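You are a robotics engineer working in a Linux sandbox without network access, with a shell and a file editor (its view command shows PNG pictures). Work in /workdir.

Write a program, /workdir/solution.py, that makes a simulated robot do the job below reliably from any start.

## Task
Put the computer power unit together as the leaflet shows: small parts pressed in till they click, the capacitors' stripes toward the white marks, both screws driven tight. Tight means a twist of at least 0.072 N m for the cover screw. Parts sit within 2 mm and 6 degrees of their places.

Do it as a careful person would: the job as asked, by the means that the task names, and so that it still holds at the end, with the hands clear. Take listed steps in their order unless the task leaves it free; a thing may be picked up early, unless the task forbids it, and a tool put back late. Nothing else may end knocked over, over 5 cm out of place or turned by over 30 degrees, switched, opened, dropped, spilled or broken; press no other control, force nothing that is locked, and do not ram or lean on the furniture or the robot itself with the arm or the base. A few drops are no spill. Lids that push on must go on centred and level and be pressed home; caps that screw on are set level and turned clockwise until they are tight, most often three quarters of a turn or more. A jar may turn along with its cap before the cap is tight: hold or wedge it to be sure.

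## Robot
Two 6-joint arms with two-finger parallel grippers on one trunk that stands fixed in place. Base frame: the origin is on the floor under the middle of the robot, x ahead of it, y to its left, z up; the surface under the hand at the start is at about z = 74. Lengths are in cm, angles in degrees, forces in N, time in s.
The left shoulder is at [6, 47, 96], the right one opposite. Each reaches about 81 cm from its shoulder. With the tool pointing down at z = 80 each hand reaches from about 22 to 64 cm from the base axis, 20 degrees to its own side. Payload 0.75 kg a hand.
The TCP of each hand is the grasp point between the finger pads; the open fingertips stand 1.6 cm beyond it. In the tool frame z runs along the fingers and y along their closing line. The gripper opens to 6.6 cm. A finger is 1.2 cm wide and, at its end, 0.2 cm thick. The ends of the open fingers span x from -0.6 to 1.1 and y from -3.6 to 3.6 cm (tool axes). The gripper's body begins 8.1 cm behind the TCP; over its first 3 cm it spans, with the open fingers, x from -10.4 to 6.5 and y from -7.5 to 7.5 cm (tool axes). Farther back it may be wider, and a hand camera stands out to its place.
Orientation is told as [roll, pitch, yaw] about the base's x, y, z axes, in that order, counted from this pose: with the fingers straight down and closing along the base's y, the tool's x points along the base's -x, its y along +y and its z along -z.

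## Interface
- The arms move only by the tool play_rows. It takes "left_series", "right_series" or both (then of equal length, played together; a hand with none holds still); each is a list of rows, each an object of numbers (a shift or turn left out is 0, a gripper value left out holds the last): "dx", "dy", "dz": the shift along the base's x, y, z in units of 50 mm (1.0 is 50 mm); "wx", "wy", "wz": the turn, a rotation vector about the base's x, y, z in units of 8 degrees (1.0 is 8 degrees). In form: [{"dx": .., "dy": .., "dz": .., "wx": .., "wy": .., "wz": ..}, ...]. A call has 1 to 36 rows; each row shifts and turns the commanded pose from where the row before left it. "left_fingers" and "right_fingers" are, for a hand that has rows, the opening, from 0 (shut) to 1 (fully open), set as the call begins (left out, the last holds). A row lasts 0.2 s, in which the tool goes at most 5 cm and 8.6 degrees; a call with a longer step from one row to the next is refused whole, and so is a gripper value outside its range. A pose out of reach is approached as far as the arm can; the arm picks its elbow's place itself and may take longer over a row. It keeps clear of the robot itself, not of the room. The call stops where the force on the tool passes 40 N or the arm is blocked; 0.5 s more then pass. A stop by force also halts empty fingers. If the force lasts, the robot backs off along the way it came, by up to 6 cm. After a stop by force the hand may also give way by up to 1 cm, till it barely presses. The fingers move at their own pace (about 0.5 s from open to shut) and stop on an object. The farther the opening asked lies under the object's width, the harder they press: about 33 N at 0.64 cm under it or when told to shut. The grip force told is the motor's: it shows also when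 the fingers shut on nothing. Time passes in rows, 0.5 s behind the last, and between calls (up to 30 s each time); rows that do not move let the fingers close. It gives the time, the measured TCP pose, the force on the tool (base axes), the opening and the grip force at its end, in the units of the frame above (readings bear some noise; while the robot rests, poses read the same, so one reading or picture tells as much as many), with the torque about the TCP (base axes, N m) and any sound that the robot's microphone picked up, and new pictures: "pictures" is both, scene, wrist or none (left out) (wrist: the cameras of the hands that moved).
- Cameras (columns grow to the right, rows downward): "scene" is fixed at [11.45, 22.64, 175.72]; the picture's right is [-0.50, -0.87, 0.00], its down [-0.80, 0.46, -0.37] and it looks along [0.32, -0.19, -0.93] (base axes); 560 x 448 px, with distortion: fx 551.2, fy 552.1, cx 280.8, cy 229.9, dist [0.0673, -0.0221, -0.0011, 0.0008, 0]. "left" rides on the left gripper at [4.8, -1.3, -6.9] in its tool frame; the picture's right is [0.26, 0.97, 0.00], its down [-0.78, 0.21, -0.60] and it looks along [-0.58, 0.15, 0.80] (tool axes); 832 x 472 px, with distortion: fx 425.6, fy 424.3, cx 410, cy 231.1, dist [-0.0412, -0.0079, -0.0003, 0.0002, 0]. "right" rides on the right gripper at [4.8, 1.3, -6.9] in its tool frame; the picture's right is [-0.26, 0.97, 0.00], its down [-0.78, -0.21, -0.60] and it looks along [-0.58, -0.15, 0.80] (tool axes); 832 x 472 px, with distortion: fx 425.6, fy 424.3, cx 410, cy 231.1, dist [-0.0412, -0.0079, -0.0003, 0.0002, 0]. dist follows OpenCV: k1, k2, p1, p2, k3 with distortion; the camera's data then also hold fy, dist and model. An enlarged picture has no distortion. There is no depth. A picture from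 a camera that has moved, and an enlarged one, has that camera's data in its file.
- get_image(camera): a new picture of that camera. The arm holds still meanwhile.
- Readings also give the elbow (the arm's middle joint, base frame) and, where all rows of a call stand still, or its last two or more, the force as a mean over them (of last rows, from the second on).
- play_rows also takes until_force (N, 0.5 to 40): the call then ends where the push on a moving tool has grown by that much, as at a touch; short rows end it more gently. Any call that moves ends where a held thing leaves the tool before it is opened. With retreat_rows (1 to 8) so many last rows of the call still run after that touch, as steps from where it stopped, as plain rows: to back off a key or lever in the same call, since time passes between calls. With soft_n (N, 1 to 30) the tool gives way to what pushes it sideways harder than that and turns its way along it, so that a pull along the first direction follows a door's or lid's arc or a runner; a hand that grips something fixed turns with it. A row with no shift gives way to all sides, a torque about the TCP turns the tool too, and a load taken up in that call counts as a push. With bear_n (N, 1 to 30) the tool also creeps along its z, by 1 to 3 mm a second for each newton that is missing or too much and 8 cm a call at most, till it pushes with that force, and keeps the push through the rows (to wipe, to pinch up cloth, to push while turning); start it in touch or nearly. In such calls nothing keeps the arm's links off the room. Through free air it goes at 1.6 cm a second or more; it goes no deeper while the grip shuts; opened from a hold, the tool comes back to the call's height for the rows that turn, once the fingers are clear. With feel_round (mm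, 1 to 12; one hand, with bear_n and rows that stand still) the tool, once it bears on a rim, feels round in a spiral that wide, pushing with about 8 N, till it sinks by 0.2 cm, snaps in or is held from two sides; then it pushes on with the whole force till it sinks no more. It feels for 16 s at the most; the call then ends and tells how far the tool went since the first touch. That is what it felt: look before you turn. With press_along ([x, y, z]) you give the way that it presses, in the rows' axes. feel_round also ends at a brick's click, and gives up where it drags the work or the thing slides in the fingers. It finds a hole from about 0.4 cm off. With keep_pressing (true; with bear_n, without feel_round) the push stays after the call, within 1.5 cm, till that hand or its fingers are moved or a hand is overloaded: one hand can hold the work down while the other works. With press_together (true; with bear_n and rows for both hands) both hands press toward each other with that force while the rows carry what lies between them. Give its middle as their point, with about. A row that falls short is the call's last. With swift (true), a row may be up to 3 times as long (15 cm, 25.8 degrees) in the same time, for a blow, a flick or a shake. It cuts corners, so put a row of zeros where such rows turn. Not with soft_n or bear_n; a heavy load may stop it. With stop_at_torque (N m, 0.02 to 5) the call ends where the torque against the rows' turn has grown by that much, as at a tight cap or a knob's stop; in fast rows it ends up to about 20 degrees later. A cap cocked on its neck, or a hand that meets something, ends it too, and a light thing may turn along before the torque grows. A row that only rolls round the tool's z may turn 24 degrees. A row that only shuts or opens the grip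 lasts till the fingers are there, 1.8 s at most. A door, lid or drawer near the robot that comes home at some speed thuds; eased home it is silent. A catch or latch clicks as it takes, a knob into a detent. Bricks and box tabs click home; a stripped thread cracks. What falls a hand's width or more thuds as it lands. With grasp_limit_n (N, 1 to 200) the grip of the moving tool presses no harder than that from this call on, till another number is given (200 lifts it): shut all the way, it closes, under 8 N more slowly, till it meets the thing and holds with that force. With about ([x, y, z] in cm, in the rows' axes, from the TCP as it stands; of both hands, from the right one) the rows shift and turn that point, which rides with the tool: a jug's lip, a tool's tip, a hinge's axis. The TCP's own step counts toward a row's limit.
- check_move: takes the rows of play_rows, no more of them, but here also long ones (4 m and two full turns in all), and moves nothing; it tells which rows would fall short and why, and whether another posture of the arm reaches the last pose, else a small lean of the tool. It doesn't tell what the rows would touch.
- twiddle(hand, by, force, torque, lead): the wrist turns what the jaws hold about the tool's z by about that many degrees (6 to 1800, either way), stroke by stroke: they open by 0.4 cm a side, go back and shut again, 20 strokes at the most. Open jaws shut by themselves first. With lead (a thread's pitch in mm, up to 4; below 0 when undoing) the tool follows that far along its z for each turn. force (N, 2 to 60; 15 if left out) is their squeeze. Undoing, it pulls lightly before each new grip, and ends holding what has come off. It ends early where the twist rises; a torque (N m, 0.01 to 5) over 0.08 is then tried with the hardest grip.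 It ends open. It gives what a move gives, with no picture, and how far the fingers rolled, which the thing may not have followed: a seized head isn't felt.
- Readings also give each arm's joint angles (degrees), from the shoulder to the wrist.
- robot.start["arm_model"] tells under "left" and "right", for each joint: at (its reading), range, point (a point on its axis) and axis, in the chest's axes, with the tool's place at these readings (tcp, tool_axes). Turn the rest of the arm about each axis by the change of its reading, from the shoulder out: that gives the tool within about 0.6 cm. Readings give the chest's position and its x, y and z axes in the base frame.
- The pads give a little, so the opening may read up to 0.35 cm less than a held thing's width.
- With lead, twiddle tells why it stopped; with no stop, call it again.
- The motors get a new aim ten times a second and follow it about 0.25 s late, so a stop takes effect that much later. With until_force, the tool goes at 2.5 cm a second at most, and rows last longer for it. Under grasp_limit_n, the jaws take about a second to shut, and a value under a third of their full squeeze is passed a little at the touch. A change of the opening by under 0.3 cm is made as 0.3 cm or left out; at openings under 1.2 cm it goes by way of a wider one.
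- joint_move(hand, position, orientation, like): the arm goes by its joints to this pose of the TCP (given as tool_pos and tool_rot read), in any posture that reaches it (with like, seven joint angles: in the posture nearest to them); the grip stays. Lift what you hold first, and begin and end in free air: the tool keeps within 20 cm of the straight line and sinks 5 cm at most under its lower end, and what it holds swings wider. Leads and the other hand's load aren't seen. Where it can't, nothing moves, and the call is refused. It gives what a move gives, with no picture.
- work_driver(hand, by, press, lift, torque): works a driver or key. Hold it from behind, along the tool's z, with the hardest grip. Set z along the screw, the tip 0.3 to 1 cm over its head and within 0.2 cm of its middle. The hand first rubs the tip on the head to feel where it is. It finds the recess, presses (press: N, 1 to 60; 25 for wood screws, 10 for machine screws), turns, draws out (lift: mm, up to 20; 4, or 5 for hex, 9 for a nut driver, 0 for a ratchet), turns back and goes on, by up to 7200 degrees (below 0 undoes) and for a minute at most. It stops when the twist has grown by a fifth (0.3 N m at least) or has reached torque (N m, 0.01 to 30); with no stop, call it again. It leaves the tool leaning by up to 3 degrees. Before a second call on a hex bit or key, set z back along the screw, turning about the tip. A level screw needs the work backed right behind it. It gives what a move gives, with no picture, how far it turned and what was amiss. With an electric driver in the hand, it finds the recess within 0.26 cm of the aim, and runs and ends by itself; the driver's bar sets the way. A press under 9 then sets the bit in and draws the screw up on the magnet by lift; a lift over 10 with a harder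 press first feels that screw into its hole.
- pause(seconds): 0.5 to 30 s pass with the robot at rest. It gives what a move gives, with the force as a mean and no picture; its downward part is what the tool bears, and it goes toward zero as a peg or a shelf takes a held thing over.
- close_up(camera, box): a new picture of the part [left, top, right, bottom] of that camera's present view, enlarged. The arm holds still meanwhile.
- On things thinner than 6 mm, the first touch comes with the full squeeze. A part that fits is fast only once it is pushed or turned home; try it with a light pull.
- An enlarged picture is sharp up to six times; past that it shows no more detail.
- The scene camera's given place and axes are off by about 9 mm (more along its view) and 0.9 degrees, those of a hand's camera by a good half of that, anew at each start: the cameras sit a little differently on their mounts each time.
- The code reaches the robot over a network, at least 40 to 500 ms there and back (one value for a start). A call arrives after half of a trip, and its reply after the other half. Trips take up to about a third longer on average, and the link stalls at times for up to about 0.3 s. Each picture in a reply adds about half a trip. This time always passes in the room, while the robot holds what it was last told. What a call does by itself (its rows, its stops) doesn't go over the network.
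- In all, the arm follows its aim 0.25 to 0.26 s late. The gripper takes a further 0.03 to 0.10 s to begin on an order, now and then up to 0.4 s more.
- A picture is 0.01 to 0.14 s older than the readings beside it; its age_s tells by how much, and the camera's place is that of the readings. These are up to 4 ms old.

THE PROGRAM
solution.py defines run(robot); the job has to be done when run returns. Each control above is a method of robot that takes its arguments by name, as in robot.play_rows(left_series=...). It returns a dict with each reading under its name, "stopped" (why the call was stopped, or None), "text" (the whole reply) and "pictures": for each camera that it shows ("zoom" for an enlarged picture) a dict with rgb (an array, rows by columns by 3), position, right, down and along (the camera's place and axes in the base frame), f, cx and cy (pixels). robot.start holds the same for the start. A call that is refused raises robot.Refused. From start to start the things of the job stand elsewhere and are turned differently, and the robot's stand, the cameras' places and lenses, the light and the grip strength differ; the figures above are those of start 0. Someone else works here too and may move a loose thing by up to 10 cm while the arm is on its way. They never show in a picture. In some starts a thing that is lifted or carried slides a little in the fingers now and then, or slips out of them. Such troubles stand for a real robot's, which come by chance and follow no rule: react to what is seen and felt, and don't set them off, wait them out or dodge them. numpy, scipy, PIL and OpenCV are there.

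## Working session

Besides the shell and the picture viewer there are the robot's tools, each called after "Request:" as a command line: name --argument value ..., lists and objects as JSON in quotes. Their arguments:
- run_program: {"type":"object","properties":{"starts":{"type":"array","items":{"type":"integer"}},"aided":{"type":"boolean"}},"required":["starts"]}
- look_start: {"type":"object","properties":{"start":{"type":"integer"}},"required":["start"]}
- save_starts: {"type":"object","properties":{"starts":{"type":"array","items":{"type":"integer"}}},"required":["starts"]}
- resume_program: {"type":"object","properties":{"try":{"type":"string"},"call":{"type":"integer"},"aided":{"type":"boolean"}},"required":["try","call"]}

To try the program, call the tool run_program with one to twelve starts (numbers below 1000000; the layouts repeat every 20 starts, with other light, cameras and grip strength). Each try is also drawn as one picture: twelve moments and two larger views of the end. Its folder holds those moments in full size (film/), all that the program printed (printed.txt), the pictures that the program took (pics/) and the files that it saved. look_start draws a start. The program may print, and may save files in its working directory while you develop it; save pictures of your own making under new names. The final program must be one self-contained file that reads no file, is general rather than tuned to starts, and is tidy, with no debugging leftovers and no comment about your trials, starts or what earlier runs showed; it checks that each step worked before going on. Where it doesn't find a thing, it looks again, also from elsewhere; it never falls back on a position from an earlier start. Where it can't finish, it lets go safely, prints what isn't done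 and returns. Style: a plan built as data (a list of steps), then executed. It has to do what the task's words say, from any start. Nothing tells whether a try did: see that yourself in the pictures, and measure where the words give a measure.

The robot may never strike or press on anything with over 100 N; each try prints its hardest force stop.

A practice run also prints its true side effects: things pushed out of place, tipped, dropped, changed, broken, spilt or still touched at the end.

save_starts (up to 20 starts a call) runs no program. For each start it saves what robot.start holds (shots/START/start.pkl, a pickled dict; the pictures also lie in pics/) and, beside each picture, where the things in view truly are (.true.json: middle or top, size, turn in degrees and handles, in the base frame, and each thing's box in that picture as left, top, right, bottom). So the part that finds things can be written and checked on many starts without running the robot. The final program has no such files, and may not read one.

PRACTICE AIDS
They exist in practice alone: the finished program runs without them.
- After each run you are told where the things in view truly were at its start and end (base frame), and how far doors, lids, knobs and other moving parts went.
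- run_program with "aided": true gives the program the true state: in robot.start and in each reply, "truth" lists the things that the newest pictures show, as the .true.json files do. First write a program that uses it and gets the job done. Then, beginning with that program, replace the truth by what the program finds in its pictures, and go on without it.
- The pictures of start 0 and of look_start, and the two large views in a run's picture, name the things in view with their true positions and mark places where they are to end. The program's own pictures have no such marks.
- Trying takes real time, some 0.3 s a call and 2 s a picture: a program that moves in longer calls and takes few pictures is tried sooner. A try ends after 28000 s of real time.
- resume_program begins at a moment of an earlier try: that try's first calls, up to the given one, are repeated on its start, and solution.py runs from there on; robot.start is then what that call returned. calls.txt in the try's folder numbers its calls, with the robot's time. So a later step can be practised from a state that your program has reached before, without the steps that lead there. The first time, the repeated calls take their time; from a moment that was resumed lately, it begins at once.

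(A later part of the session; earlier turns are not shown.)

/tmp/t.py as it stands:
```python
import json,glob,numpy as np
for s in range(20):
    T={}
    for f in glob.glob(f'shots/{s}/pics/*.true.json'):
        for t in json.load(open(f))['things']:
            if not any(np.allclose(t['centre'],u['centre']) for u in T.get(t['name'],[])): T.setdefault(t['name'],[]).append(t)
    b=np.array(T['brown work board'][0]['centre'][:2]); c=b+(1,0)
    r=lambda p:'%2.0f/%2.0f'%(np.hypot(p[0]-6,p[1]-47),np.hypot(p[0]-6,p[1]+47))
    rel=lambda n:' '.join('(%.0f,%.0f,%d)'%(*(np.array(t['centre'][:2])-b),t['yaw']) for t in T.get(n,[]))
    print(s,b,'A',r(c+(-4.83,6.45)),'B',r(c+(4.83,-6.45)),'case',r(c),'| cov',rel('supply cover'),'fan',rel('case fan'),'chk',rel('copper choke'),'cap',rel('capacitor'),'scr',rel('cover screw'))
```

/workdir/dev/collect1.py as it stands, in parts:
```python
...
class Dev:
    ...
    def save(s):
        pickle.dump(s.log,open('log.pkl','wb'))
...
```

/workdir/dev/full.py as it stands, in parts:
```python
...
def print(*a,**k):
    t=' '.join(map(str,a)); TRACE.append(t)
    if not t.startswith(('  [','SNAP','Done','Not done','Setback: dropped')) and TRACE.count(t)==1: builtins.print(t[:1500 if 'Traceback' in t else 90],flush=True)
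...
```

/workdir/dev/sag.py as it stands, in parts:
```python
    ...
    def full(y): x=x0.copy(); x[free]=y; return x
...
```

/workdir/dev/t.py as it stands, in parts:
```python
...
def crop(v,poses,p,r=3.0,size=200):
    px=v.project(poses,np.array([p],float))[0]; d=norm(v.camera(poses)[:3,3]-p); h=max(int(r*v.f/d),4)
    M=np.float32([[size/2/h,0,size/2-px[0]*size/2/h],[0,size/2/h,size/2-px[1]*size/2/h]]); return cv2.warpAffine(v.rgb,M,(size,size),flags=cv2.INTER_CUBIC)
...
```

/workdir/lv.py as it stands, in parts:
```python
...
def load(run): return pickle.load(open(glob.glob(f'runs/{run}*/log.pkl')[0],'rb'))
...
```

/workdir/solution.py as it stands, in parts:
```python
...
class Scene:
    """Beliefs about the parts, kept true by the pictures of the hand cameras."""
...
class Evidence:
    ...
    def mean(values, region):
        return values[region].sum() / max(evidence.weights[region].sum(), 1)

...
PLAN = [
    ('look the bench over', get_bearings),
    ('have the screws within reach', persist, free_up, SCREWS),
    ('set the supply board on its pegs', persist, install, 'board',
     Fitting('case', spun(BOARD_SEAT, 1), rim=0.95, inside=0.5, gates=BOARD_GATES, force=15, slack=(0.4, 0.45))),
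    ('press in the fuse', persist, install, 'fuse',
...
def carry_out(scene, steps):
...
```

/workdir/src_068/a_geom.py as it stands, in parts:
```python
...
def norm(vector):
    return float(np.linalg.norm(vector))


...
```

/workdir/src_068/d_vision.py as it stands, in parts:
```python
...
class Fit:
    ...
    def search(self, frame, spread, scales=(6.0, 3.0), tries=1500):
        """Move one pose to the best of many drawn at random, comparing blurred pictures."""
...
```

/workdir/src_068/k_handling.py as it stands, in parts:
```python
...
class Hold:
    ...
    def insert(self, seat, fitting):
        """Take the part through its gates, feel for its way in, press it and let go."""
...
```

```bash
cd /workdir && sed -n 150,330p src/l_screws.py; ls src; cat src/m_*.py | head -220
```

```text
            scene.put('driver', 'world', self.rest, HELD_READY['driver'][1])
            raise Trouble('the driver has slid in the fingers')

    def grips(self):
        return HANDLE_WIDTH - 1.2 < self.arm.opening < HANDLE_WIDTH + 0.25

    def tip(self):
        return self.in_hand()[:3, 3]

    def hold(self):
        """The tool pose that stands the driver upright on the origin."""
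        up = self.in_hand()[:3, 2]
        across = unit(Y - up * up[1])
        rotation = np.array([np.cross(across, up), across, up])
        return pose(-rotation @ self.tip(), rotation)

    def look(self, target, shift, wide=False):
        """Look at the tip and a target under it, allowing that the driver has shifted so much in the hand."""
        scene, arm = self.scene, self.arm
        arm.crept(arm.read, scene.robot.pause(seconds=0.5))
        if not self.grips():
            raise Trouble('the driver has slipped')
        scene.loosen('driver', self.doubt(self.in_hand(), shift) + spread_of(0.03, 0.03, 0.03, 0.1, 0.1, 0.1))
        around = np.vstack([target + corners(*[(-1.5, 1.5)] * 3), scene.pose_of('driver')[:3, 3] + 3 * Z])
        share, count = scene.look(self.helper, around, wide, 'driver', 1.0 if wide else 0.55).support('driver')
        if share < 0.45 and count > 10:
            raise Trouble('the driver has turned in the fingers')

    def watch(self, target):
        """Bring the helper's camera to see the tip over a target from two sides in turn."""
        scene, helper = self.scene, self.helper
        choices = lookouts(scene, helper, target, (0.7, 1.2))
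        pairs = [(choices[j][0] + choices[k][0] + 40 * max(choices[j][2] @ choices[k][2] - 0.8, 0), k, j)
                 for j, k in itertools.combinations_with_replacement(range(len(choices)), 2)]
        lengthwise = np.r_[0.4 * self.in_hand()[:3, 2], 0, 0, 0]
        scene.loosen('driver', spread_of(0.2, 0.2, 0.2, 0.5, 0.5, 0.1) + np.outer(lengthwise, lengthwise))
        for shift, k in zip((0.7, 0.0), min(pairs, default=())[1:]):
            carry_to(scene, helper, choices[k][1], FULL_OPENING)
            helper.unsettle(0.2)
            self.look(target, shift, True)

    def seat(self, head, angle):
        """Lower the tip into the recess of the head that head() locates, and press on it."""
        def goal(height):
            return about(head() + height * Z, angle, self.hold())

        for _ in range(6):
            for height in (0.35, 0.15):
                trim(self.arm, goal(height), self.tip(), 0.07, 0.2)
                self.look(head(), 0.03)
            lower(self.arm, goal(-0.45), self.tip())
            self.look(head(), 0.1)
            miss = self.scene.pose_of('driver')[:3, 3] - head()
            if norm(miss[:2]) < 0.15 and -0.45 < miss[2] < 0.05:
                self.arm.follow([self.arm.joints] * 3, True,
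                                np.array([bearing(self.arm, self.tip(), -DRIVING_FORCE * Z)] * 3))
                self.look(head(), 0.3)
                return
            glide(self.arm, goal(0.8))
            self.look(head(), 0.15)
        raise Trouble('the driver does not find the recess')

    def twists(self, centre, first, span, force):
        """Turn clockwise in small steps, as far as the arm reaches; yields each heading and the twist read there."""
        hold = self.hold()
        for angle in range(first - 5, first - span - 1, -5):
            if not self.arm.joints_for(about(centre, angle, hold))[2] > UPPER_ARM_BEND + 8:
                return
            swing(self.arm, centre, hold, angle + 5, angle, self.tip(), force)
            yield angle, self.arm.reply['right_moment'][2]

    def stroke(self, head):
        """Drive a screw by one stroke; returns whether it came tight, and how far the hand turned.

        The joints' friction shows in the twist, so the stroke is first made in free air.
        """
        scene, arm = self.scene, self.arm
        costs = heading_costs(arm, scene.terrain(arm), head() + 0.5 * Z, self.hold(), HANDLE_WIDTH)
        cost, first, span = best_stroke(costs, range(30, 131, 10), 400)
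        if np.isinf(cost):
            raise Trouble('the driver does not reach the screw')
        travel(scene, arm, about(head() + 1.5 * Z, first, self.hold()))
        idle = dict(self.twists(head() + 1.5 * Z, first, span, 0.0))
        swing(arm, head() + 1.5 * Z, self.hold(), min(idle, default=first), first)
        self.watch(head())
        self.seat(head, first)
        park(scene, self.helper)
        tight, angle, before = False, first, 0.0
        for angle, twist in self.twists(head() - 0.3 * Z, first, first - min(idle, default=first), DRIVING_FORCE):
            twist -= max(idle[angle], np.median(list(idle.values())))
            tight, before = min(twist, before + 0.1) > TIGHT_TWIST, twist
            if tight:
                break
        swing(arm, head() - 0.3 * Z, self.hold(), angle, angle + 10, self.tip(), 3.0)
        self.draw_out(angle + 10)
        return tight, first - angle

    def draw_out(self, angle):
        """Lift the bit out of the recess, turning it to and fro under a growing pull if it sticks."""
        arm, start = self.arm, self.scene.pose_of('driver')[:3, 3]
        for count in range(8):
            arm.ease()
            goal = about(start + (0.9 + 0.4 * count) * Z, angle - 4 * (count % 2), self.hold())
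            arm.follow(straight(arm, arm.tool(), goal, 0.3), True)
            if self.scene.pose_of('driver')[2, 3] > start[2] + 0.6:
                glide(arm, shifted(arm.tool(), 1.2 * Z))
                return
        raise Trouble('the bit does not come out of the screw')

    def put_aside(self):
        """Stand the driver in its tube, turned as it was. If it has slipped out, it is looked for there."""
        scene, arm, stand = self.scene, self.arm, np.array([*DRIVER_STAND, 0])
        if self.has_lost():
            scene.put('driver', 'world', self.rest, HELD_READY['driver'][1])
            return

        def goal(height):
            return about(stand + height * Z, self.taken_at, self.hold())

        travel(scene, arm, goal(TUBE_MOUTH + 1.5))
        self.watch(stand + TUBE_MOUTH * Z)
        for _ in range(4):
            trim(arm, goal(TUBE_MOUTH + 0.6), self.tip(), 0.1)
            lower(arm, goal(TUBE_MOUTH - 0.9), self.tip())
            self.look(stand + TUBE_MOUTH * Z, 0.1)
            miss = scene.pose_of('driver')[:3, 3] - stand
            if norm(miss[:2]) < 0.6 and miss[2] < TUBE_MOUTH - 0.4:
                break
            glide(arm, goal(TUBE_MOUTH + 1.0))
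            self.look(stand + TUBE_MOUTH * Z, 0.3)
        else:
            raise Trouble('the driver does not find its tube')
        park(scene, self.helper)
        glide(arm, goal(0.7))
        lower(arm, goal(-0.1), self.tip())
        self.let_go('world')
        glide(arm, shifted(arm.tool(), 4.0 * Z))


def tighten(scene, name):
    """Drive a screw till its twist rises.

    The bit takes the cross only every quarter turn. Where a stroke is shorter than that, the driver
    is taken anew, so that the next stroke goes on where the last one ended.
    """
    angle = None

    def attempt(scene):
        nonlocal angle
        driver = scene.hold or Driver(scene, angle)
        for _ in range(4):
            tight, span = driver.stroke(lambda: carry(scene.pose_of(name), HEAD_TOP * Z))
            if tight or span < 100:
                break
        angle = driver.taken_at + span - 10
        return tight

    persist(scene, attempt)
a_geom.py
b_mesh.py
c_models.py
d_vision.py
e_arm.py
f_terrain.py
g_scene.py
h_search.py
i_grasp.py
j_moving.py
k_handling.py
l_screws.py
m_plan.py
# ---------------------------------------------------------------- the plan


def spun(position, count):
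    """Seats at one position, turned in so many even steps."""
    return [pose(position, turn(360 * k / count * Z)) for k in range(count)]


SCREWS = ['screw 1', 'screw 2']
SCREW_SEATS = [seat for sign in (1, -1)
               for seat in spun((sign * SCREW_HOLE[0], sign * SCREW_HOLE[1], COVER_TOP - 0.72), 24)]
SCREW_FITTING = Fitting('cover', SCREW_SEATS, rim=0.78, inside=0.22, drop=0.2, slack=(0.55, 0.35), watched=True)
BOARD_GATES = [(0, -0.5, 8.6), (0, -0.5, 6.2), (0, 0.45, 4.8), (0, 0.3, 2.5)]

PLAN = [
    ('look the bench over', get_bearings),
    ('have the screws within reach', persist, free_up, SCREWS),
    ('set the supply board on its pegs', persist, install, 'board',
     Fitting('case', spun(BOARD_SEAT, 1), rim=0.95, inside=0.5, gates=BOARD_GATES, force=15, slack=(0.4, 0.45))),
    ('press in the fuse', persist, install, 'fuse',
     Fitting('board', spun((*FUSE_CLIPS, 1.07), 1), rim=0.65, inside=0.52, force=30, snaps=True)),
    ('press in the choke', persist, install, 'choke',
     Fitting('board', spun((*CHOKE_SOCKET, 0.08), 2), rim=0.55, inside=0.25, force=54, top=(0, 0, 3.31), snaps=True)),
    ('press in the control card', persist, install, 'card',
     Fitting('board', spun((*CARD_SLOT, 0.15), 1), rim=0.56, inside=0.36, force=42, top=(0, 0, 4.63), snaps=True)),
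    ('press in the first capacitor', persist, install, 'capacitor 1',
     Fitting('board', spun((*RINGS[1], 0.08), 1), rim=0.42, inside=0.3, force=42, top=(0, 0, 4.0), snaps=True)),
    ('press in the second capacitor', persist, install, 'capacitor 2',
     Fitting('board', spun((*RINGS[0], 0.08), 1), rim=0.42, inside=0.3, force=42, top=(0, 0, 4.0), snaps=True)),
    ('slide in the fan', persist, install, 'fan',
     Fitting('case', spun((*FAN_SLOT, 0.25), 1), rim=4.8, inside=3.5, gates=[(0, 0.45, 8.7)], drop=2.2, force=20,
             top=(0, 0, 8.02), slack=(0.38, 0.8))),
    ('have the screws within reach still', persist, free_up, SCREWS),
    ('put on the cover', persist, install, 'cover',
     Fitting('case', spun(COVER_SEAT, 2), rim=0.8, inside=0.6, gates=[(0, 0, 8.3)], force=10, slack=(0.45, 0.45))),
    ('set the first screw in its hole and run it down', persist, screw_in, 'screw 1', SCREW_FITTING),
    ('set the second screw in its hole and run it down', persist, screw_in, 'screw 2', SCREW_FITTING),
    ('drive the first screw tight', tighten, 'screw 1'),
    ('drive the second screw tight', tighten, 'screw 2'),
    ('put the driver back', persist, hands_empty),
]


def abandon_part(scene):
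    if scene.hold:
        scene.hold.abandon()


def leave(scene):
    """Get the hands empty and clear of the work."""
    for step, *arguments in [(persist, hands_empty), (abandon_part,)] + [(park, arm) for arm in scene.arms.values()]:
        try:
            step(scene, *arguments)
        except Exception as trouble:
            print(f'Trouble in clearing the hands: {trouble}.')


def carry_out(scene, steps):
    for number, (title, step, *arguments) in enumerate(steps):
        try:
            step(scene, *arguments)
        except Exception as trouble:
            print(f'Could not {title}: {trouble}.')
            print('Not done:', '; '.join(step[0] for step in steps[number:]) + '.')
            break
        print(f'Done: {title}.')
    leave(scene)


def run(robot):
    carry_out(Scene(robot), PLAN)
```

```bash
cd /workdir && cat > dev/ends.py <<'EOF'
import sys
from PIL import Image, ImageDraw
starts=[int(s) for s in sys.argv[2:]]
W=3; w,h=500,400
M=Image.new('RGB',(W*w,((len(starts)+W-1)//W)*h))
for k,s in enumerate(starts):
    im=Image.open(f'runs/068_start{s}/film.png').convert('RGB').crop((70,600,570,1000))
    ImageDraw.Draw(im).text((5,5),str(s),fill=(255,0,0))
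    M.paste(im,((k%W)*w,(k//W)*h))
M.save(sys.argv[1])
EOF
python3 dev/ends.py /tmp/endsA.png 153 154 155 156 157 158; python3 dev/ends.py /tmp/endsB.png 159 160 162 163 171
python3 - <<'EOF'
import glob,re
for s in (155,):
    fs=sorted(glob.glob(f'/workdir/runs/068_start{s}/pics/*.png'),key=lambda f:int(re.search(r'/(\d+)_\w+\.png',f).group(1)))
    print([f.split('/')[-1] for f in fs][::12])
EOF
ls dev | tr '\n' ' '
```

```text
['000_scene.png', '020_zoom.png', '051_right.png', '086_left.png', '171_left.png', '220_left.png', '264_left.png', '310_zoom.png', '347_zoom.png', '414_zoom.png', '477_right.png', '519_left.png', '560_left.png', '603_zoom.png', '636_zoom.png', '669_zoom.png', '737_left.png', '802_right.png', '859_right.png', '887_zoom.png', '934_zoom.png', '1033_zoom.png', '1082_zoom.png', '1138_zoom.png', '1249_zoom.png', '1330_zoom.png', '1438_zoom.png']
C0.pkl alt.py around.py c_models_0.py c_models_1.py c_models_frozen.py chk.py clicks.py cmd.py collect1.py collect2.py data1.py devlib.py drop.py ed.py ends.py env.py fall.py fallen.py fits006.py full.py fuse.py heard.py helper.py hooks.py ins.py leads.py mc.py mid.py mk.py mounts.pkl mounts1.pkl moved.py off.py ortho.py pl.py plain_067.py plain_068.py plansim.py plot.py pnp0.py rd.py rec.py reg.py release.py rows.py sag.py same.py scenecam1.pkl scr.py screws.py sink.py slid.py slips.py spin.py spin2.py spin3.py st.py state.py stretch.py survey.pkl t.py t1.py tools006.pkl true006.pkl true008.pkl tune.py why.py x1.py x10.py x11.py x12.py x13.py x14.py x15.py x16.py x17.py x18.py x19.py x2.py x20.py x21.py x3.py x4.py x5.py x6.py x7.py x8.py x9.py x_body.py x_feel.py x_jam.py x_rel.py 
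```

View /tmp/endsA.png

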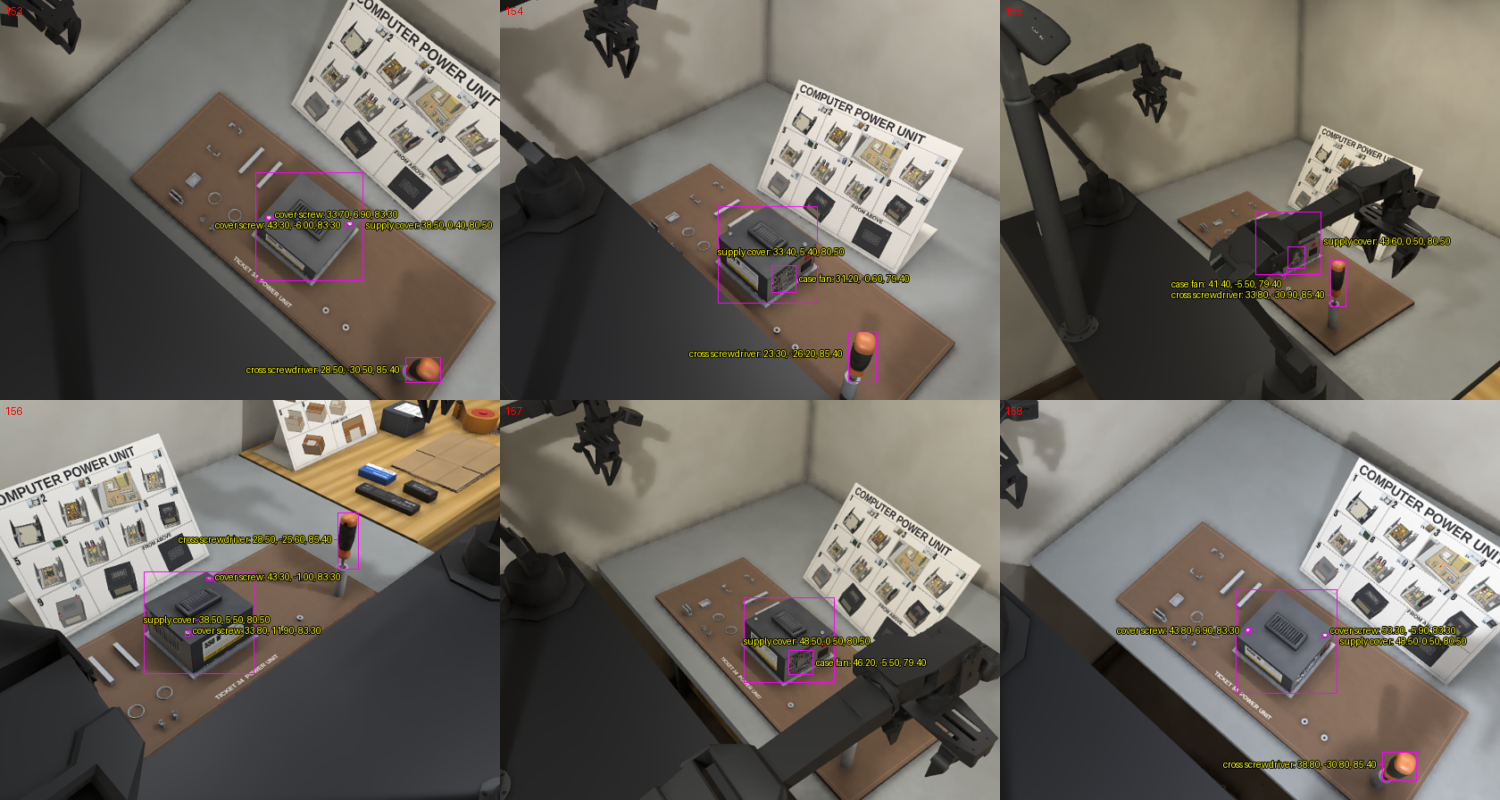

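View /tmp/endsB.png

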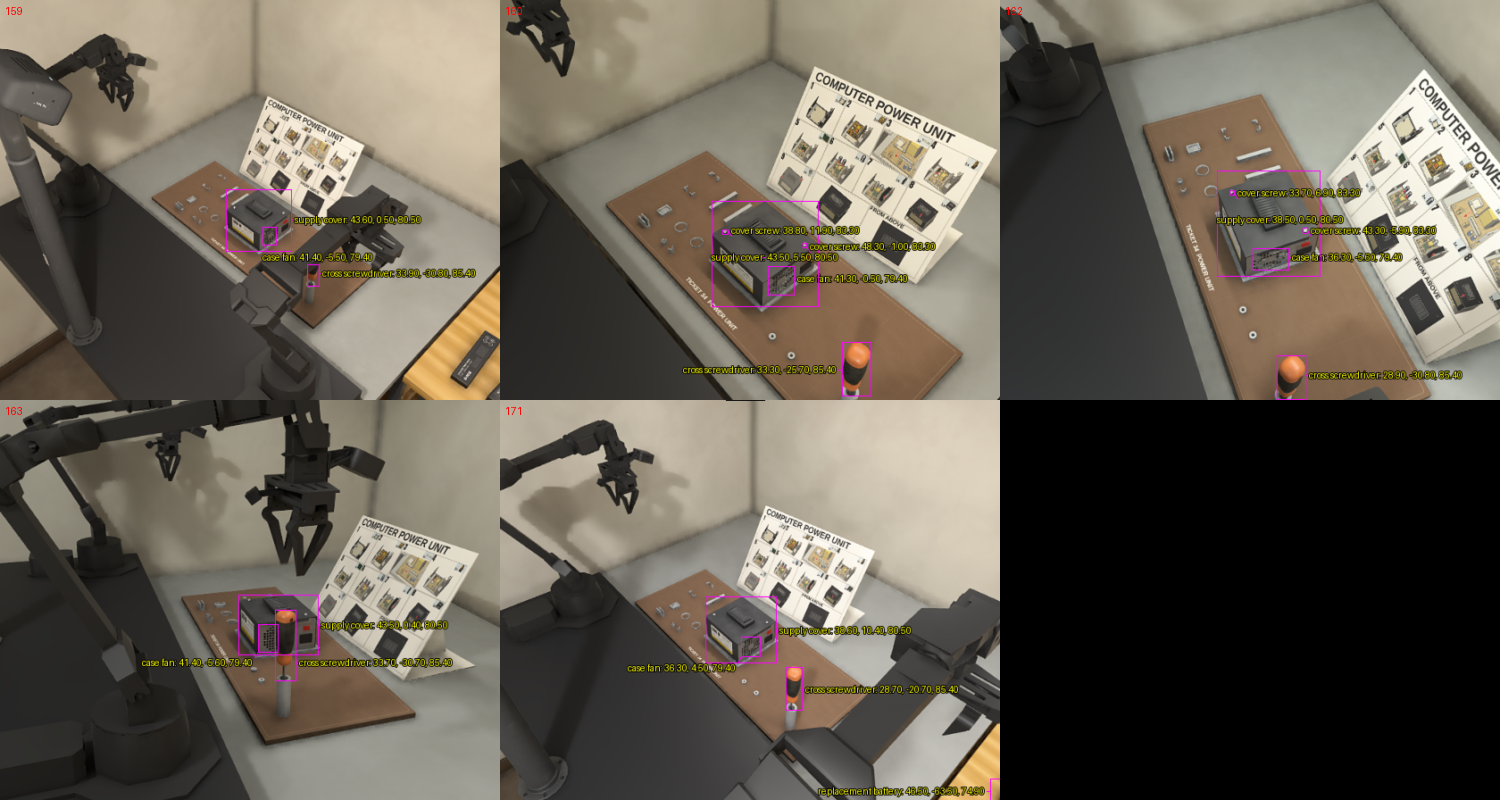

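```bash
cd /workdir && export OMP_NUM_THREADS=1 OPENBLAS_NUM_THREADS=1 && grep -n "RINGS\b.*=\|BOARD_SEAT.*=\|COVER_SEAT.*=\|SCREW_HOLE.*=" solution.py | head; grep -n "def capacitor" -A28 solution.py; grep -n "RINGS" solution.py; head -40 dev/spin3.py; grep -h "capacitor middle" -r runs/06[0-6]*/ 2>/dev/null | head -2 | cut -c1-200
```

```text
256:BOARD_SEAT = (0, 0.64, 1.08)
257:RINGS = [(4.35, 2.67), (4.35, -0.84)]
261:SCREW_HOLE = (-4.83, 6.47)
262:SPARE_RINGS = [(-5.99, 13.96), (-5.99, 19.97)]
1739:COVER_SEAT = (0, 0, 0.73)
3054:     Fitting('case', spun(BOARD_SEAT, 1), rim=0.95, inside=0.5, gates=BOARD_GATES, force=15, slack=(0.4, 0.45))),
3062:     Fitting('board', spun((*RINGS[1], 0.08), 1), rim=0.42, inside=0.3, force=42, top=(0, 0, 4.0), snaps=True)),
3064:     Fitting('board', spun((*RINGS[0], 0.08), 1), rim=0.42, inside=0.3, force=42, top=(0, 0, 4.0), snaps=True)),
3070:     Fitting('case', spun(COVER_SEAT, 2), rim=0.8, inside=0.6, gates=[(0, 0, 8.3)], force=10, slack=(0.45, 0.45))),
383:def capacitor_solids():
384-    profile = [(0, 0), (0.99, 0), (1.08, 0.1), (1.08, 3.89), (1.03, 3.99), (0, 3.99)]
385-    arc = [turn(angle * Z) @ -X for angle in np.linspace(-23.5, 23.5, 5)]
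386-    stripe = [radius * way + z * Z for way in arc
387-              for radius, z in ((1.11, 0.3), (1.11, 4.03), (0.76, 0.3), (0.76, 4.03))]
388-    return lathe(profile, 'blue', sides=32) + dot(0, 0, 4.01, 0.79, 'silver') + hull(stripe, 'grey')
389-
390-
391-def fan_solids():
392-    outline = [(sx * (3.61 + 0.38 * np.cos(a)), y, 4.02 + sz * (3.61 + 0.38 * np.sin(a)))
393-               for sx in (-1, 1) for sz in (-1, 1) for a in np.linspace(0, np.pi / 2, 5) for y in (-1.26, 1.26)]
394-    return hull(outline, 'black') + placed(dot(0, 0, 1.31, 1.26, 'orange'), (0, 0, 4.09), -90 * X)
395-
396-
397-def cover_solids():
398-    solids = placed(box((-7.19, 7.19), (-7.81, 7.81), (-0.15, 0), 'slate') + twice(dot(*SCREW_HOLE, 0.01, 0.3, 'hole')),
399-                    (0, 0, 7.76))
400-    side = box((7.09, 7.21), (-7.5, 7.5), (0, 7.7), 'slate')
401-    side += patch([(7.25, -5.03, 1.45), (7.25, 5.03, 1.45), (7.25, 5.03, 6.48), (7.25, -5.03, 6.48)], 'label')
402-    for y in np.linspace(-3.26, 3.26, 12):
403-        solids += sheet_at((-1.46, 1.46), (y - 0.13, y + 0.13), 9.26, 'slit')
404-    return solids + twice(side) + rounded_box((-2.08, 2.08), (-4.16, 4.16), (7.6, 9.25), 0.15, 'slate')
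405-
406-
407-def screw_solids():
408-    shank, head = [(0, -0.06), (0.08, -0.06), (0.24, 0.08), (0.24, 1.18)], [(0.44, 1.18), (0.44, 1.46), (0.34, 1.56)]
409-    return lathe([*shank, *head, (0, 1.56)], 'zinc')
410-
411-
257:RINGS = [(4.35, 2.67), (4.35, -0.84)]
262:SPARE_RINGS = [(-5.99, 13.96), (-5.99, 19.97)]
302:    for at in SPARE_RINGS:
341:    for x, y in RINGS:
3062:     Fitting('board', spun((*RINGS[1], 0.08), 1), rim=0.42, inside=0.3, force=42, top=(0, 0, 4.0), snaps=True)),
3064:     Fitting('board', spun((*RINGS[0], 0.08), 1), rim=0.42, inside=0.3, force=42, top=(0, 0, 4.0), snaps=True)),
"""spin3.py RUNGLOB... : what follow_stripe makes of the recorded looks at capacitors."""
exec(open('/workdir/dev/spin.py').read().split('for g in')[0])
import re
for g in sys.argv[1:]:
  for d in sorted(glob.glob('/workdir/runs/'+g)):
    R=loadrec(d.split('/')[-1]); L=open(d+'/trace.txt').read().split('\n'); notes={n['pics'][-1]:n for n in looks(R)}
    for name in ('capacitor 1','capacitor 2'):
        starts=[i for i,l in enumerate(L) if 'PLAN '+name in l and 'final True' in l]
        if not starts: continue
        out=[]
        for l in L[starts[-1]:]:
            if l.startswith(('Done','Could')): break
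            if 'picked' in l: out.append('PICK')
            if 'pressed' in l: out.append('PRESS'+l[-1])
            m=re.search(r'look .* %s (\S+)/.* pic (\d+)'%name,l)
            if m and int(m.group(2)) in notes:
                n=notes[int(m.group(2))]; f=refit(R,n)
                f.beliefs=[b._replace(spread=spread_of(.04,.04,.06,.7,1.5,.7)) if b.frame==name else b for b in f.beliefs]; f.refine(4)
                b=[b for b in f.beliefs if b.frame==name][0]; g2=follow_stripe(f,b); r=ring(f.views[-1],g2.poses,g2.poses[name])
                out.append('%s%.0f/%s'%('x'*(g2 is f),turn_vector(inverse(n['poses'][name])@g2.poses[name])[2],'?' if r is None else '%.0f'%r[0]))
        print(d.split('/')[-1][9:],name[-1],' '.join(out),flush=True)
```

```bash
cd /workdir && export OMP_NUM_THREADS=1 OPENBLAS_NUM_THREADS=1 && sed -n 335,348p solution.py; cat dev/spin.py | head -40; cat > dev/capviews.py <<'EOF'
import sys,glob,re,json,numpy as np,cv2
from PIL import Image, ImageDraw
CASE={153:(38.5,.45),154:(33.5,5.45),155:(43.5,.45),156:(38.5,5.45),157:(48.5,.45),158:(48.5,.45),159:(43.5,.45),160:(43.5,5.45),162:(38.5,.45),163:(43.5,.45),171:(38.5,10.45)}
def views(s):
    cx,cy=CASE[s]; out=[]
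    # case axes: x -> base -y, y -> base +x (turned -90) ; both signs tried through the blue test
    for f in sorted(glob.glob(f'runs/068_start{s}/pics/*.png'),key=lambda f:int(re.search(r'/(\d+)_\w+\.png',f).group(1))):
        if 'scene' in f: continue
        try: c=json.load(open(f[:-4]+'.json'))
        except Exception: continue
        yield f,c
def proj(c,p):
    d=np.array(p)-c['position']; z=d@c['along']; f=c.get('f',c.get('fx'))
    return np.array([c['cx']+f*(d@c['right'])/z,c['cy']+f*(d@c['down'])/z]),z,f
if __name__=='__main__':
    rows=[]
    for s in map(int,sys.argv[2:]):
        cx,cy=CASE[s]; found=[]
        for f,c in views(s):
            mid=(cx+4.35,cy+0.64+0.9,80.3)
            uv,z,fl=proj(c,mid)
            if z<5 or z>40: continue
            im=np.array(Image.open(f).convert('RGB')); h,w=im.shape[:2]; r=4.6*fl/z
            if not(0<uv[0]<w and 0<uv[1]<h): continue
            M=np.array([[150/r,0,150-uv[0]*150/r],[0,150/r,150-uv[1]*150/r]])
            crop=cv2.warpAffine(im,M,(300,300),flags=cv2.INTER_CUBIC).astype(int)
            blue=((crop[...,2]>crop[...,0]*1.6+10)&(crop[...,2]>crop[...,1]*1.25)).mean()
            if blue>0.03: found.append((f,crop.astype(np.uint8),blue))
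        print(s,[(f.split('/')[-1][:-4],round(b,2)) for f,_,b in found[-9:]])
        rows.append((s,found[-5:]))
    M=Image.new('RGB',(1500,300*len(rows)))
    for i,(s,fs) in enumerate(rows):
        for j,(f,crop,_) in enumerate(fs):
            im=Image.fromarray(crop); ImageDraw.Draw(im).text((3,3),f'{s} '+f.split('/')[-1],fill=(255,0,0)); M.paste(im,(300*j,300*i))
    M.save(sys.argv[1])
EOF
python3 dev/capviews.py /tmp/capsA.png 155 156 157 158
```

```text
def board_solids():
    solids = box((-6.15, 6.15), (-4.6, 4.6), (-0.26, 0), 'ochre')
    for x, y in BOARD_HOLES:
        solids += dot(x, y, 0.01, 0.24, 'hole')
    for x, y in RINGS:
        solids += patch([(x - 1.33, y, 0.01), (x - 2.18, y + 0.75, 0.01), (x - 2.18, y - 0.75, 0.01)], 'white')
        solids += flared_ring((x, y), (1.19, 1.32), (1.24, 1.36), 0.47, 'black')
    solids += tray(CHOKE_SOCKET, [(1.38, 0.91, 0), (1.41, 1.01, 0.63), (1.41, 0.9, 0.63), (1.18, 0.76, 0.06)], 'ivory')
    solids += tray(CARD_SLOT, [(0.39, 1.77, 0), (0.42, 1.92, 0.71), (0.42, 1.92, 0.71), (0.13, 1.72, 0.05)], 'ivory')
    clip = twice(leaf(0.25, [(0.38, 0.51, 0), (0.38, 0.51, 1.12), (0.44, 0.53, 1.32)], 'brass'))
    stop = leaf(0.3, [(1.71, 1.81, 0), (1.71, 1.81, 1.0), (1.74, 1.83, 1.24)], 'brass')
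    solids += placed(twice(placed(clip, (0, 1.3, 0)) + placed(stop, rotation=90 * Z)), (*FUSE_CLIPS, 0))
"""spin.py RUNGLOB... : the capacitors' spin in their rings, from the pictures taken after both are in."""
exec(open('/workdir/dev/t.py').read())
circle=np.array([turn(a*Z)@-X for a in range(0,360,2)])
def ring(view,poses,place):
    px=view.project(poses,carry(place,0.93*circle+4*Z))
    if not view.holds(px,3).all(): return None
    t=look_up(view.tones,px); p=t[:,0]+0.5*t[:,1]; p=np.clip((p-np.median(p))/max(np.sort(p)[-12]-np.median(p),0.2),0,1)
    s=sum(np.roll(p,k) for k in range(-11,12))/23; k=np.argmax(s); near=(np.arange(-18,19)+k)
    return (2*(p[near%180]@near)/p[near%180].sum()+180)%360-180,s.max()
for g in sys.argv[1:]:
  for d in sorted(glob.glob('/workdir/runs/'+g)):
    R=loadrec(d.split('/')[-1]); snaps={n['name']:n['call'] for n in R['notes'] if n['tag']=='snap'}
    if 's7' not in snaps: continue
    out={}
    for n in looks(R):
        if n['call']<snaps['s7'] or n['parents'].get('cover')!='world': continue
        f=None
        for name in ('capacitor 1','capacitor 2'):
            if len(out.get(name,[]))>=3 or n['parents'].get(name)!='board': continue
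            v=view_of(R,n,-1); P=n['poses']; top=carry(P[name],4*Z); eye=v.camera(P)[:3,3]-top
            if v.f/norm(eye)<17 or unit(eye)[2]<0.7 or not v.holds(v.project(P,top[None]),30).all(): continue
            f=refit(R,n); f.beliefs=[b._replace(spread=spread_of(.03,.03,.03,1,1,.01)) if b.frame==name else b for b in f.beliefs]; f.refine(4)
            if f.support(name)[1]<15 or f.support(name)[0]<0.5: continue
            r=ring(v,f.poses,f.poses[name])
            if r and r[1]>0.7: out.setdefault(name,[]).append(int(round(r[0]+turn_vector(inverse(f.poses['board'])@f.poses[name])[2])))
    print(d.split('/')[-1],out.get('capacitor 1'),out.get('capacitor 2'),flush=True)
155 [('124_zoom', np.float64(0.05)), ('134_zoom', np.float64(0.05)), ('144_zoom', np.float64(0.05)), ('164_zoom', np.float64(0.05)), ('171_left', np.float64(0.05)), ('172_zoom', np.float64(0.05)), ('444_left', np.float64(0.03)), ('694_left', np.float64(0.04)), ('695_zoom', np.float64(0.04))]
156 [('583_left', np.float64(0.04)), ('584_zoom', np.float64(0.04)), ('680_left', np.float64(0.04)), ('681_zoom', np.float64(0.04)), ('703_left', np.float64(0.04)), ('704_zoom', np.float64(0.04))]
157 [('728_left', np.float64(0.03)), ('729_zoom', np.float64(0.03))]
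158 [('680_left', np.float64(0.03))]
```

View /tmp/capsA.png

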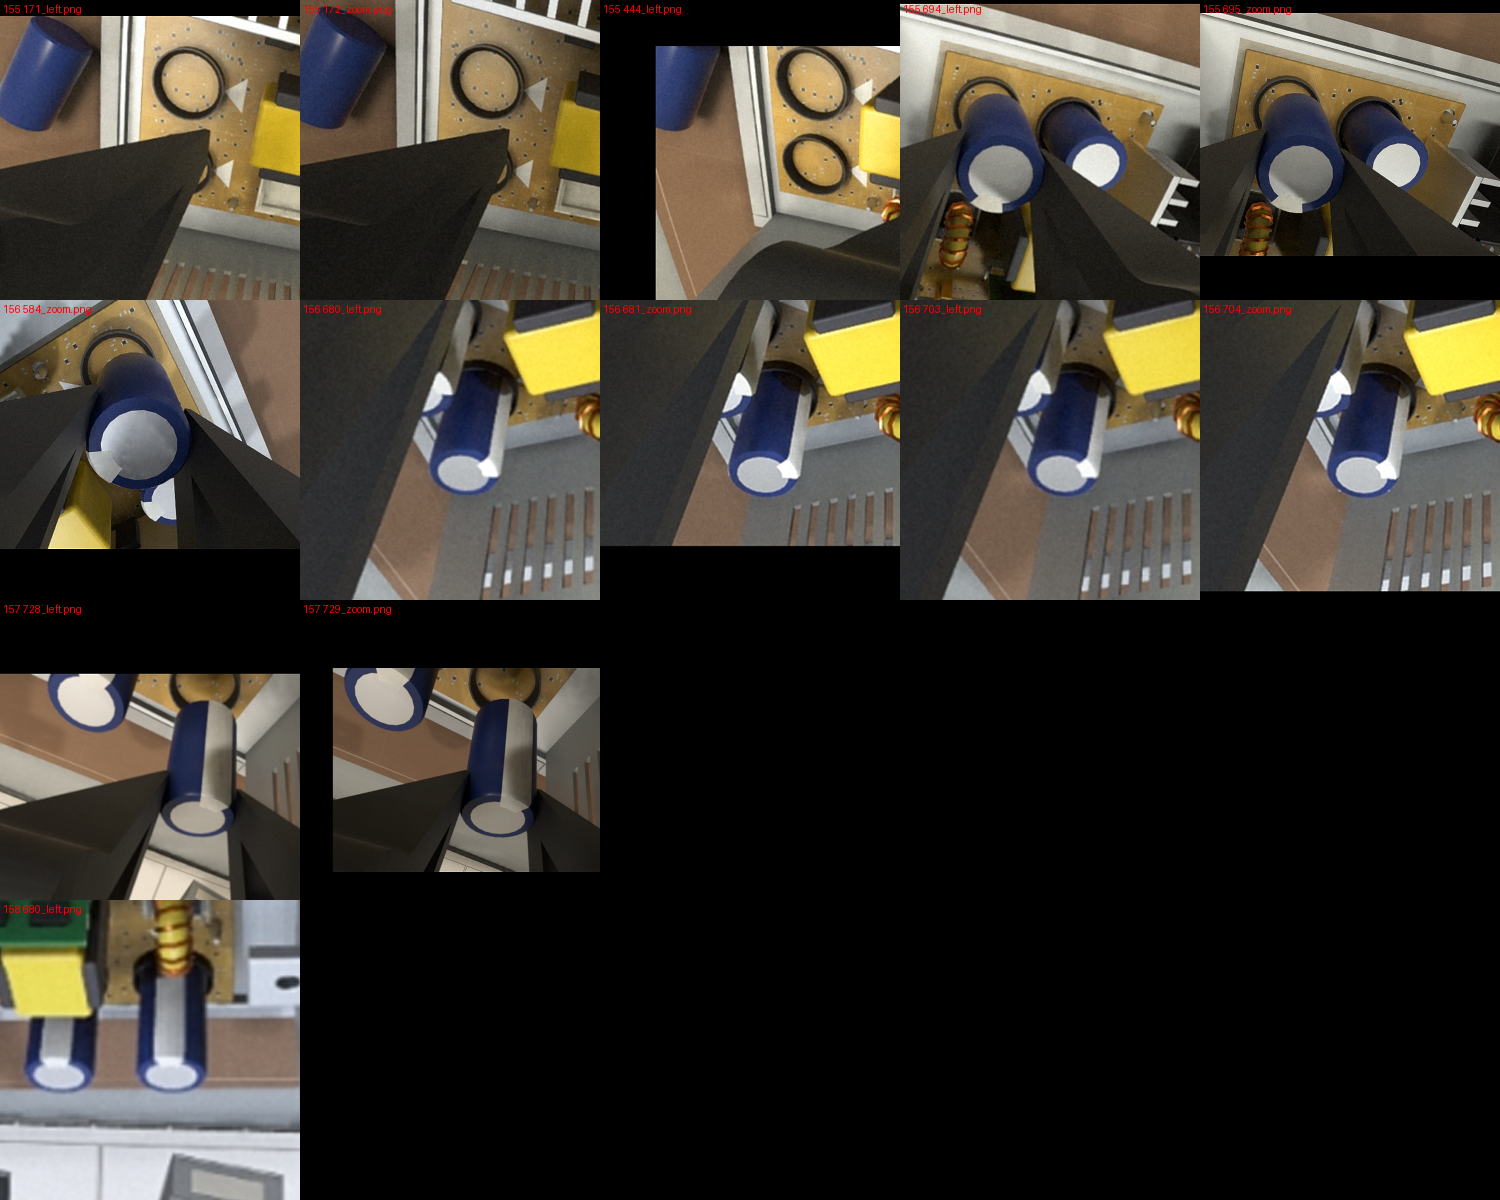

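```bash
cd /workdir && export OMP_NUM_THREADS=1 OPENBLAS_NUM_THREADS=1 && cat runs/068_start155/pics/694_left.json; echo; cat > dev/capangle.py <<'EOF'
import sys,re,numpy as np,cv2
sys.path.insert(0,'dev')
from capviews import *
S=30; N=360
g=(np.arange(N)-N/2)/S
yy,xx=np.mgrid[-36:37,-36:37]/S; rr=np.hypot(xx,yy)
T=((rr<0.74)/(rr<0.74).sum()-((rr>0.84)&(rr<1.04))/((rr>0.84)&(rr<1.04)).sum()).astype(np.float32)
T2=(((rr>0.84)&(rr<1.04))/((rr>0.84)&(rr<1.04)).sum()).astype(np.float32)
def ortho(f,c,mid):
    P=np.stack([mid[0]-g[:,None]+0*g[None],mid[1]-g[None]+0*g[:,None],np.full((N,N),mid[2])],-1)-c['position']
    z=P@c['along']; x,y=P@c['right']/z,P@c['down']/z
    if 'dist' in c:
        k=c['dist']; r2=x*x+y*y; q=1+k[0]*r2+k[1]*r2*r2; x,y=x*q,y*q
    fl=c.get('f'); im=np.array(Image.open(f).convert('RGB'))
    return cv2.remap(im,(c['cx']+fl*x).astype(np.float32),(c['cy']+c.get('fy',fl)*y).astype(np.float32),cv2.INTER_CUBIC)
def measure(o):
    v=o.astype(np.float32); lum=np.log(v[...,0]+v[...,1]+20); blue=np.clip((v[...,2]-v[...,0])/(v.sum(2)+15),0,0.25)
    sc=cv2.filter2D(lum,-1,T)*(cv2.filter2D(blue,-1,T2)>0.09)
    a=np.unravel_index(sc.argmax(),sc.shape); Y,X=np.mgrid[:N,:N]; d=np.hypot(Y-a[0],X-a[1])/S
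    s2=sc*(d>3.1)*(d<3.95)*(abs(Y-a[0])<0.3*abs(X-a[1])); b=np.unravel_index(s2.argmax(),sc.shape)
    if s2[b]<0.55: return None
    a,b=sorted([np.array(a,float),np.array(b,float)],key=lambda p:p[1])
    base=np.degrees(np.arctan2(b[0]-a[0],b[1]-a[1]))+90; out=[]
    for p in (a,b):
        t=np.radians(base+np.arange(-180,180)); k=np.linalg.norm(a-b)/3.51
        pr=np.mean([cv2.remap(v[...,0]+v[...,1],(p[1]+r*k*np.cos(t)).astype(np.float32)[None],(p[0]+r*k*np.sin(t)).astype(np.float32)[None],cv2.INTER_LINEAR)[0] for r in (0.9,0.95,1.0)],0)
        lo=np.median(pr); hi=np.median(pr[165:196]); w=np.clip(((pr-lo)/max(hi-lo,1)-0.25)*2,0,1)[135:226]
        if hi<1.6*lo or not 38<w.sum()<58: out.append(None)
        else: out.append(round(float(w@np.arange(-45,46)/w.sum()),1))
    return out,s2[int(b[0]),int(b[1])]+s2[int(a[0]),int(a[1])],a,b
rows=[]
for s in map(int,sys.argv[2:]):
    cx,cy=CASE[s]; mid=np.array([cx+4.35,cy+1.55,80.3]); found=[]
    for f,c in views(s):
        n=int(re.search(r'/(\d+)_\w+\.png',f).group(1)); uv,z,fl=proj(c,mid); eye=np.array(c['position'])-mid
        if n<480 or n>1250 or z<5 or z>40 or eye[2]/np.linalg.norm(eye)<0.5 or not(-100<uv[0]<950 and -100<uv[1]<950): continue
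        o=ortho(f,c,mid); m=measure(o)
        if m and any(x is not None for x in m[0]): found.append((n,o,m))
    print(s,[(n,m[0]) for n,_,m in found[-8:]],flush=True)
    both=[x for x in found if None not in x[2][0]] or found
    rows.append((s,both[-1] if both else None))
M=Image.new('RGB',(4*N,N*((len(rows)+3)//4)))
for k,(s,x) in enumerate(rows):
    if x: im=Image.fromarray(x[1]); ImageDraw.Draw(im).text((3,3),f'{s} call {x[0]} {x[2][0]}',fill=(255,0,0)); M.paste(im,(N*(k%4),N*(k//4)))
M.save(sys.argv[1])
EOF
time python3 dev/capangle.py /tmp/capangle.png 153 154 155 156 157 158 159 160 162 163 171
```

```text
{"position": [51.18, 5.22, 90.74], "right": [0.2434, -0.9671, 0.0739], "down": [-0.8576, -0.179, 0.4823], "along": [-0.4532, -0.1808, -0.8729], "f": 425.6, "cx": 410.0, "cy": 231.1, "fy": 424.3, "dist": [-0.0412, -0.0079, -0.0003, 0.0002, 0], "model": "radial", "age_s": 0.136}
153 [(678, [4.2, -3.2])]
154 [(815, [2.5, 2.4]), (816, [1.6, 1.7]), (835, [1.7, 2.0]), (836, [0.8, 0.7])]
155 [(694, [6.2, None]), (695, [6.0, None]), (702, [7.7, None])]
156 [(583, [None, -0.2]), (680, [-9.7, None]), (681, [-10.2, None]), (703, [-8.0, None]), (704, [-8.2, None])]
157 [(652, [9.4, 10.4])]
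158 [(680, [-0.9, 0.2])]
159 [(692, [-0.5, -5.4])]
160 []
162 [(710, [4.7, 13.4]), (711, [1.4, None]), (731, [None, 6.7])]
163 [(696, [-3.3, -5.7])]
171 []
real	0m43.900s
user	0m41.152s
sys	0m1.968s
```

View /tmp/capangle.png

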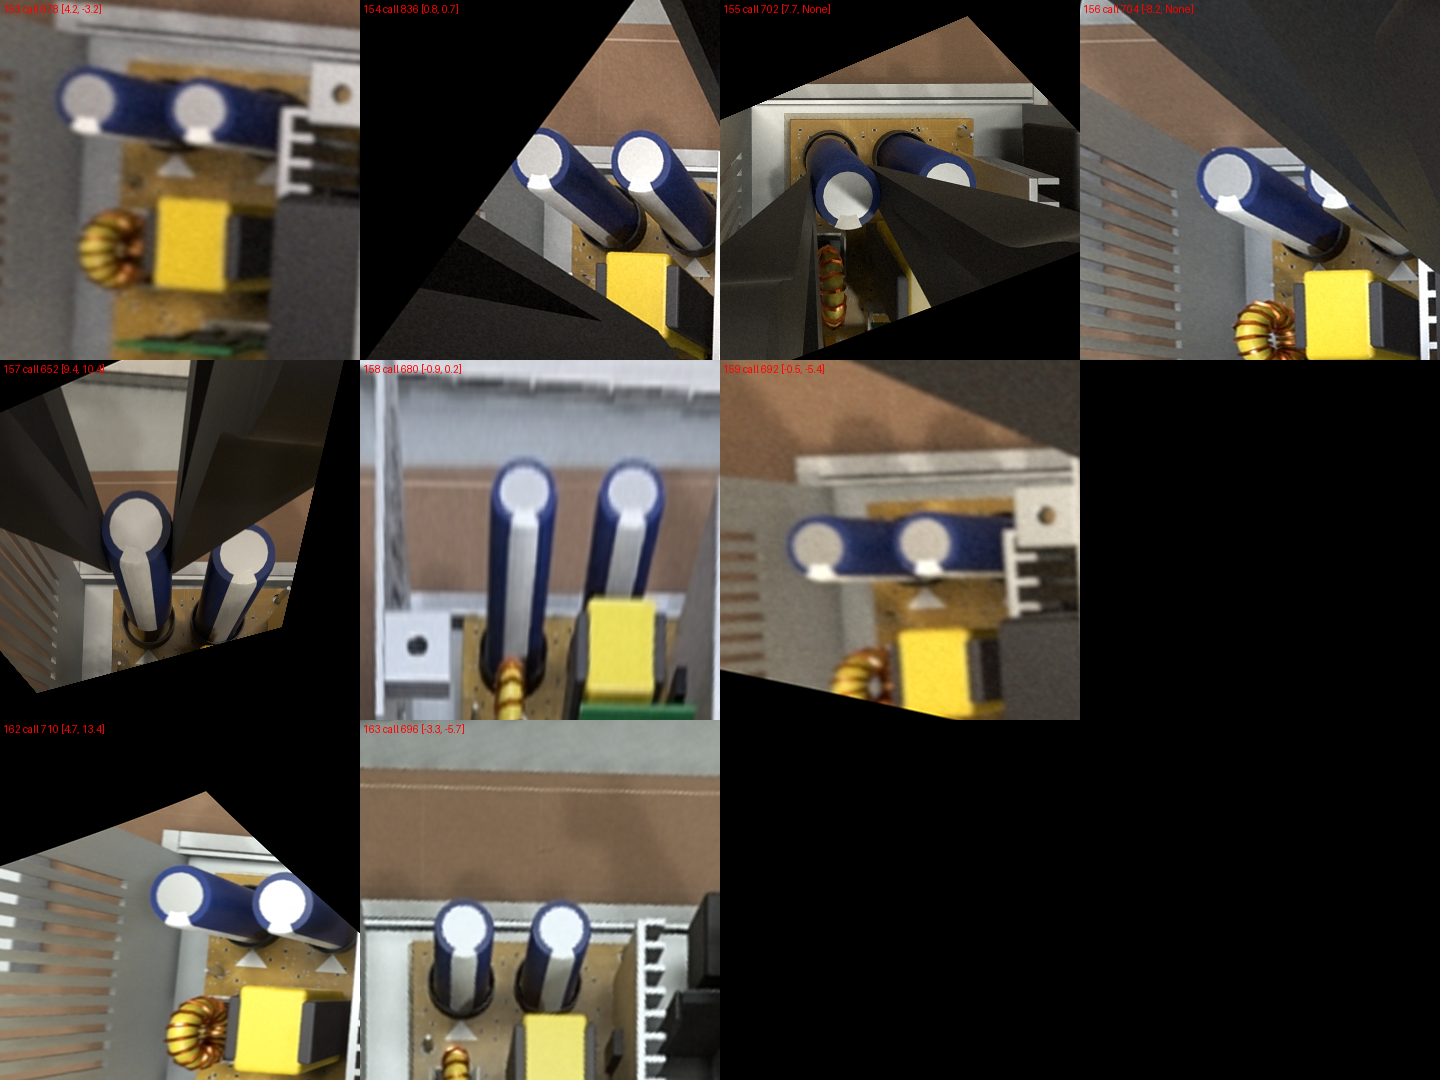

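```bash
cd /workdir && export OMP_NUM_THREADS=1 OPENBLAS_NUM_THREADS=1 && cp dev/plain_068.py solution.py && cat >> solution.py <<'EOF'


def run(robot):
    if 'truth' not in robot.start:
        return carry_out(Scene(robot), PLAN)
    print('start', robot.start['truth'])
    for camera in ('scene', 'left', 'right'):
        print(camera, robot.get_image(camera=camera).get('truth'))
EOF
for s in 162 163 159; do ls runs/068_start$s/pics/*.png | sed 's/.*\///' | sort -n | awk -F_ '$1>=670 && $1<=800' | tr '\n' ' '; echo; done
```

```text
672_zoom.png 675_left.png 676_zoom.png 682_zoom.png 687_zoom.png 710_right.png 711_zoom.png 730_right.png 731_zoom.png 734_right.png 738_right.png 739_zoom.png 742_zoom.png 748_zoom.png 752_right.png 753_zoom.png 755_zoom.png 774_zoom.png 785_zoom.png 788_zoom.png 
673_left.png 674_zoom.png 678_zoom.png 683_zoom.png 686_left.png 687_zoom.png 692_left.png 693_zoom.png 696_left.png 700_left.png 701_zoom.png 708_right.png 709_zoom.png 711_zoom.png 715_zoom.png 719_right.png 720_zoom.png 724_zoom.png 729_zoom.png 749_right.png 750_zoom.png 772_right.png 773_zoom.png 776_right.png 780_right.png 781_zoom.png 784_zoom.png 790_zoom.png 794_right.png 795_zoom.png 799_zoom.png 
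670_zoom.png 688_right.png 689_zoom.png 692_right.png 696_right.png 697_zoom.png 700_zoom.png 706_zoom.png 709_right.png 710_zoom.png 716_zoom.png 732_zoom.png 747_zoom.png 751_zoom.png 762_zoom.png 766_zoom.png 794_zoom.png 800_right.png 
```

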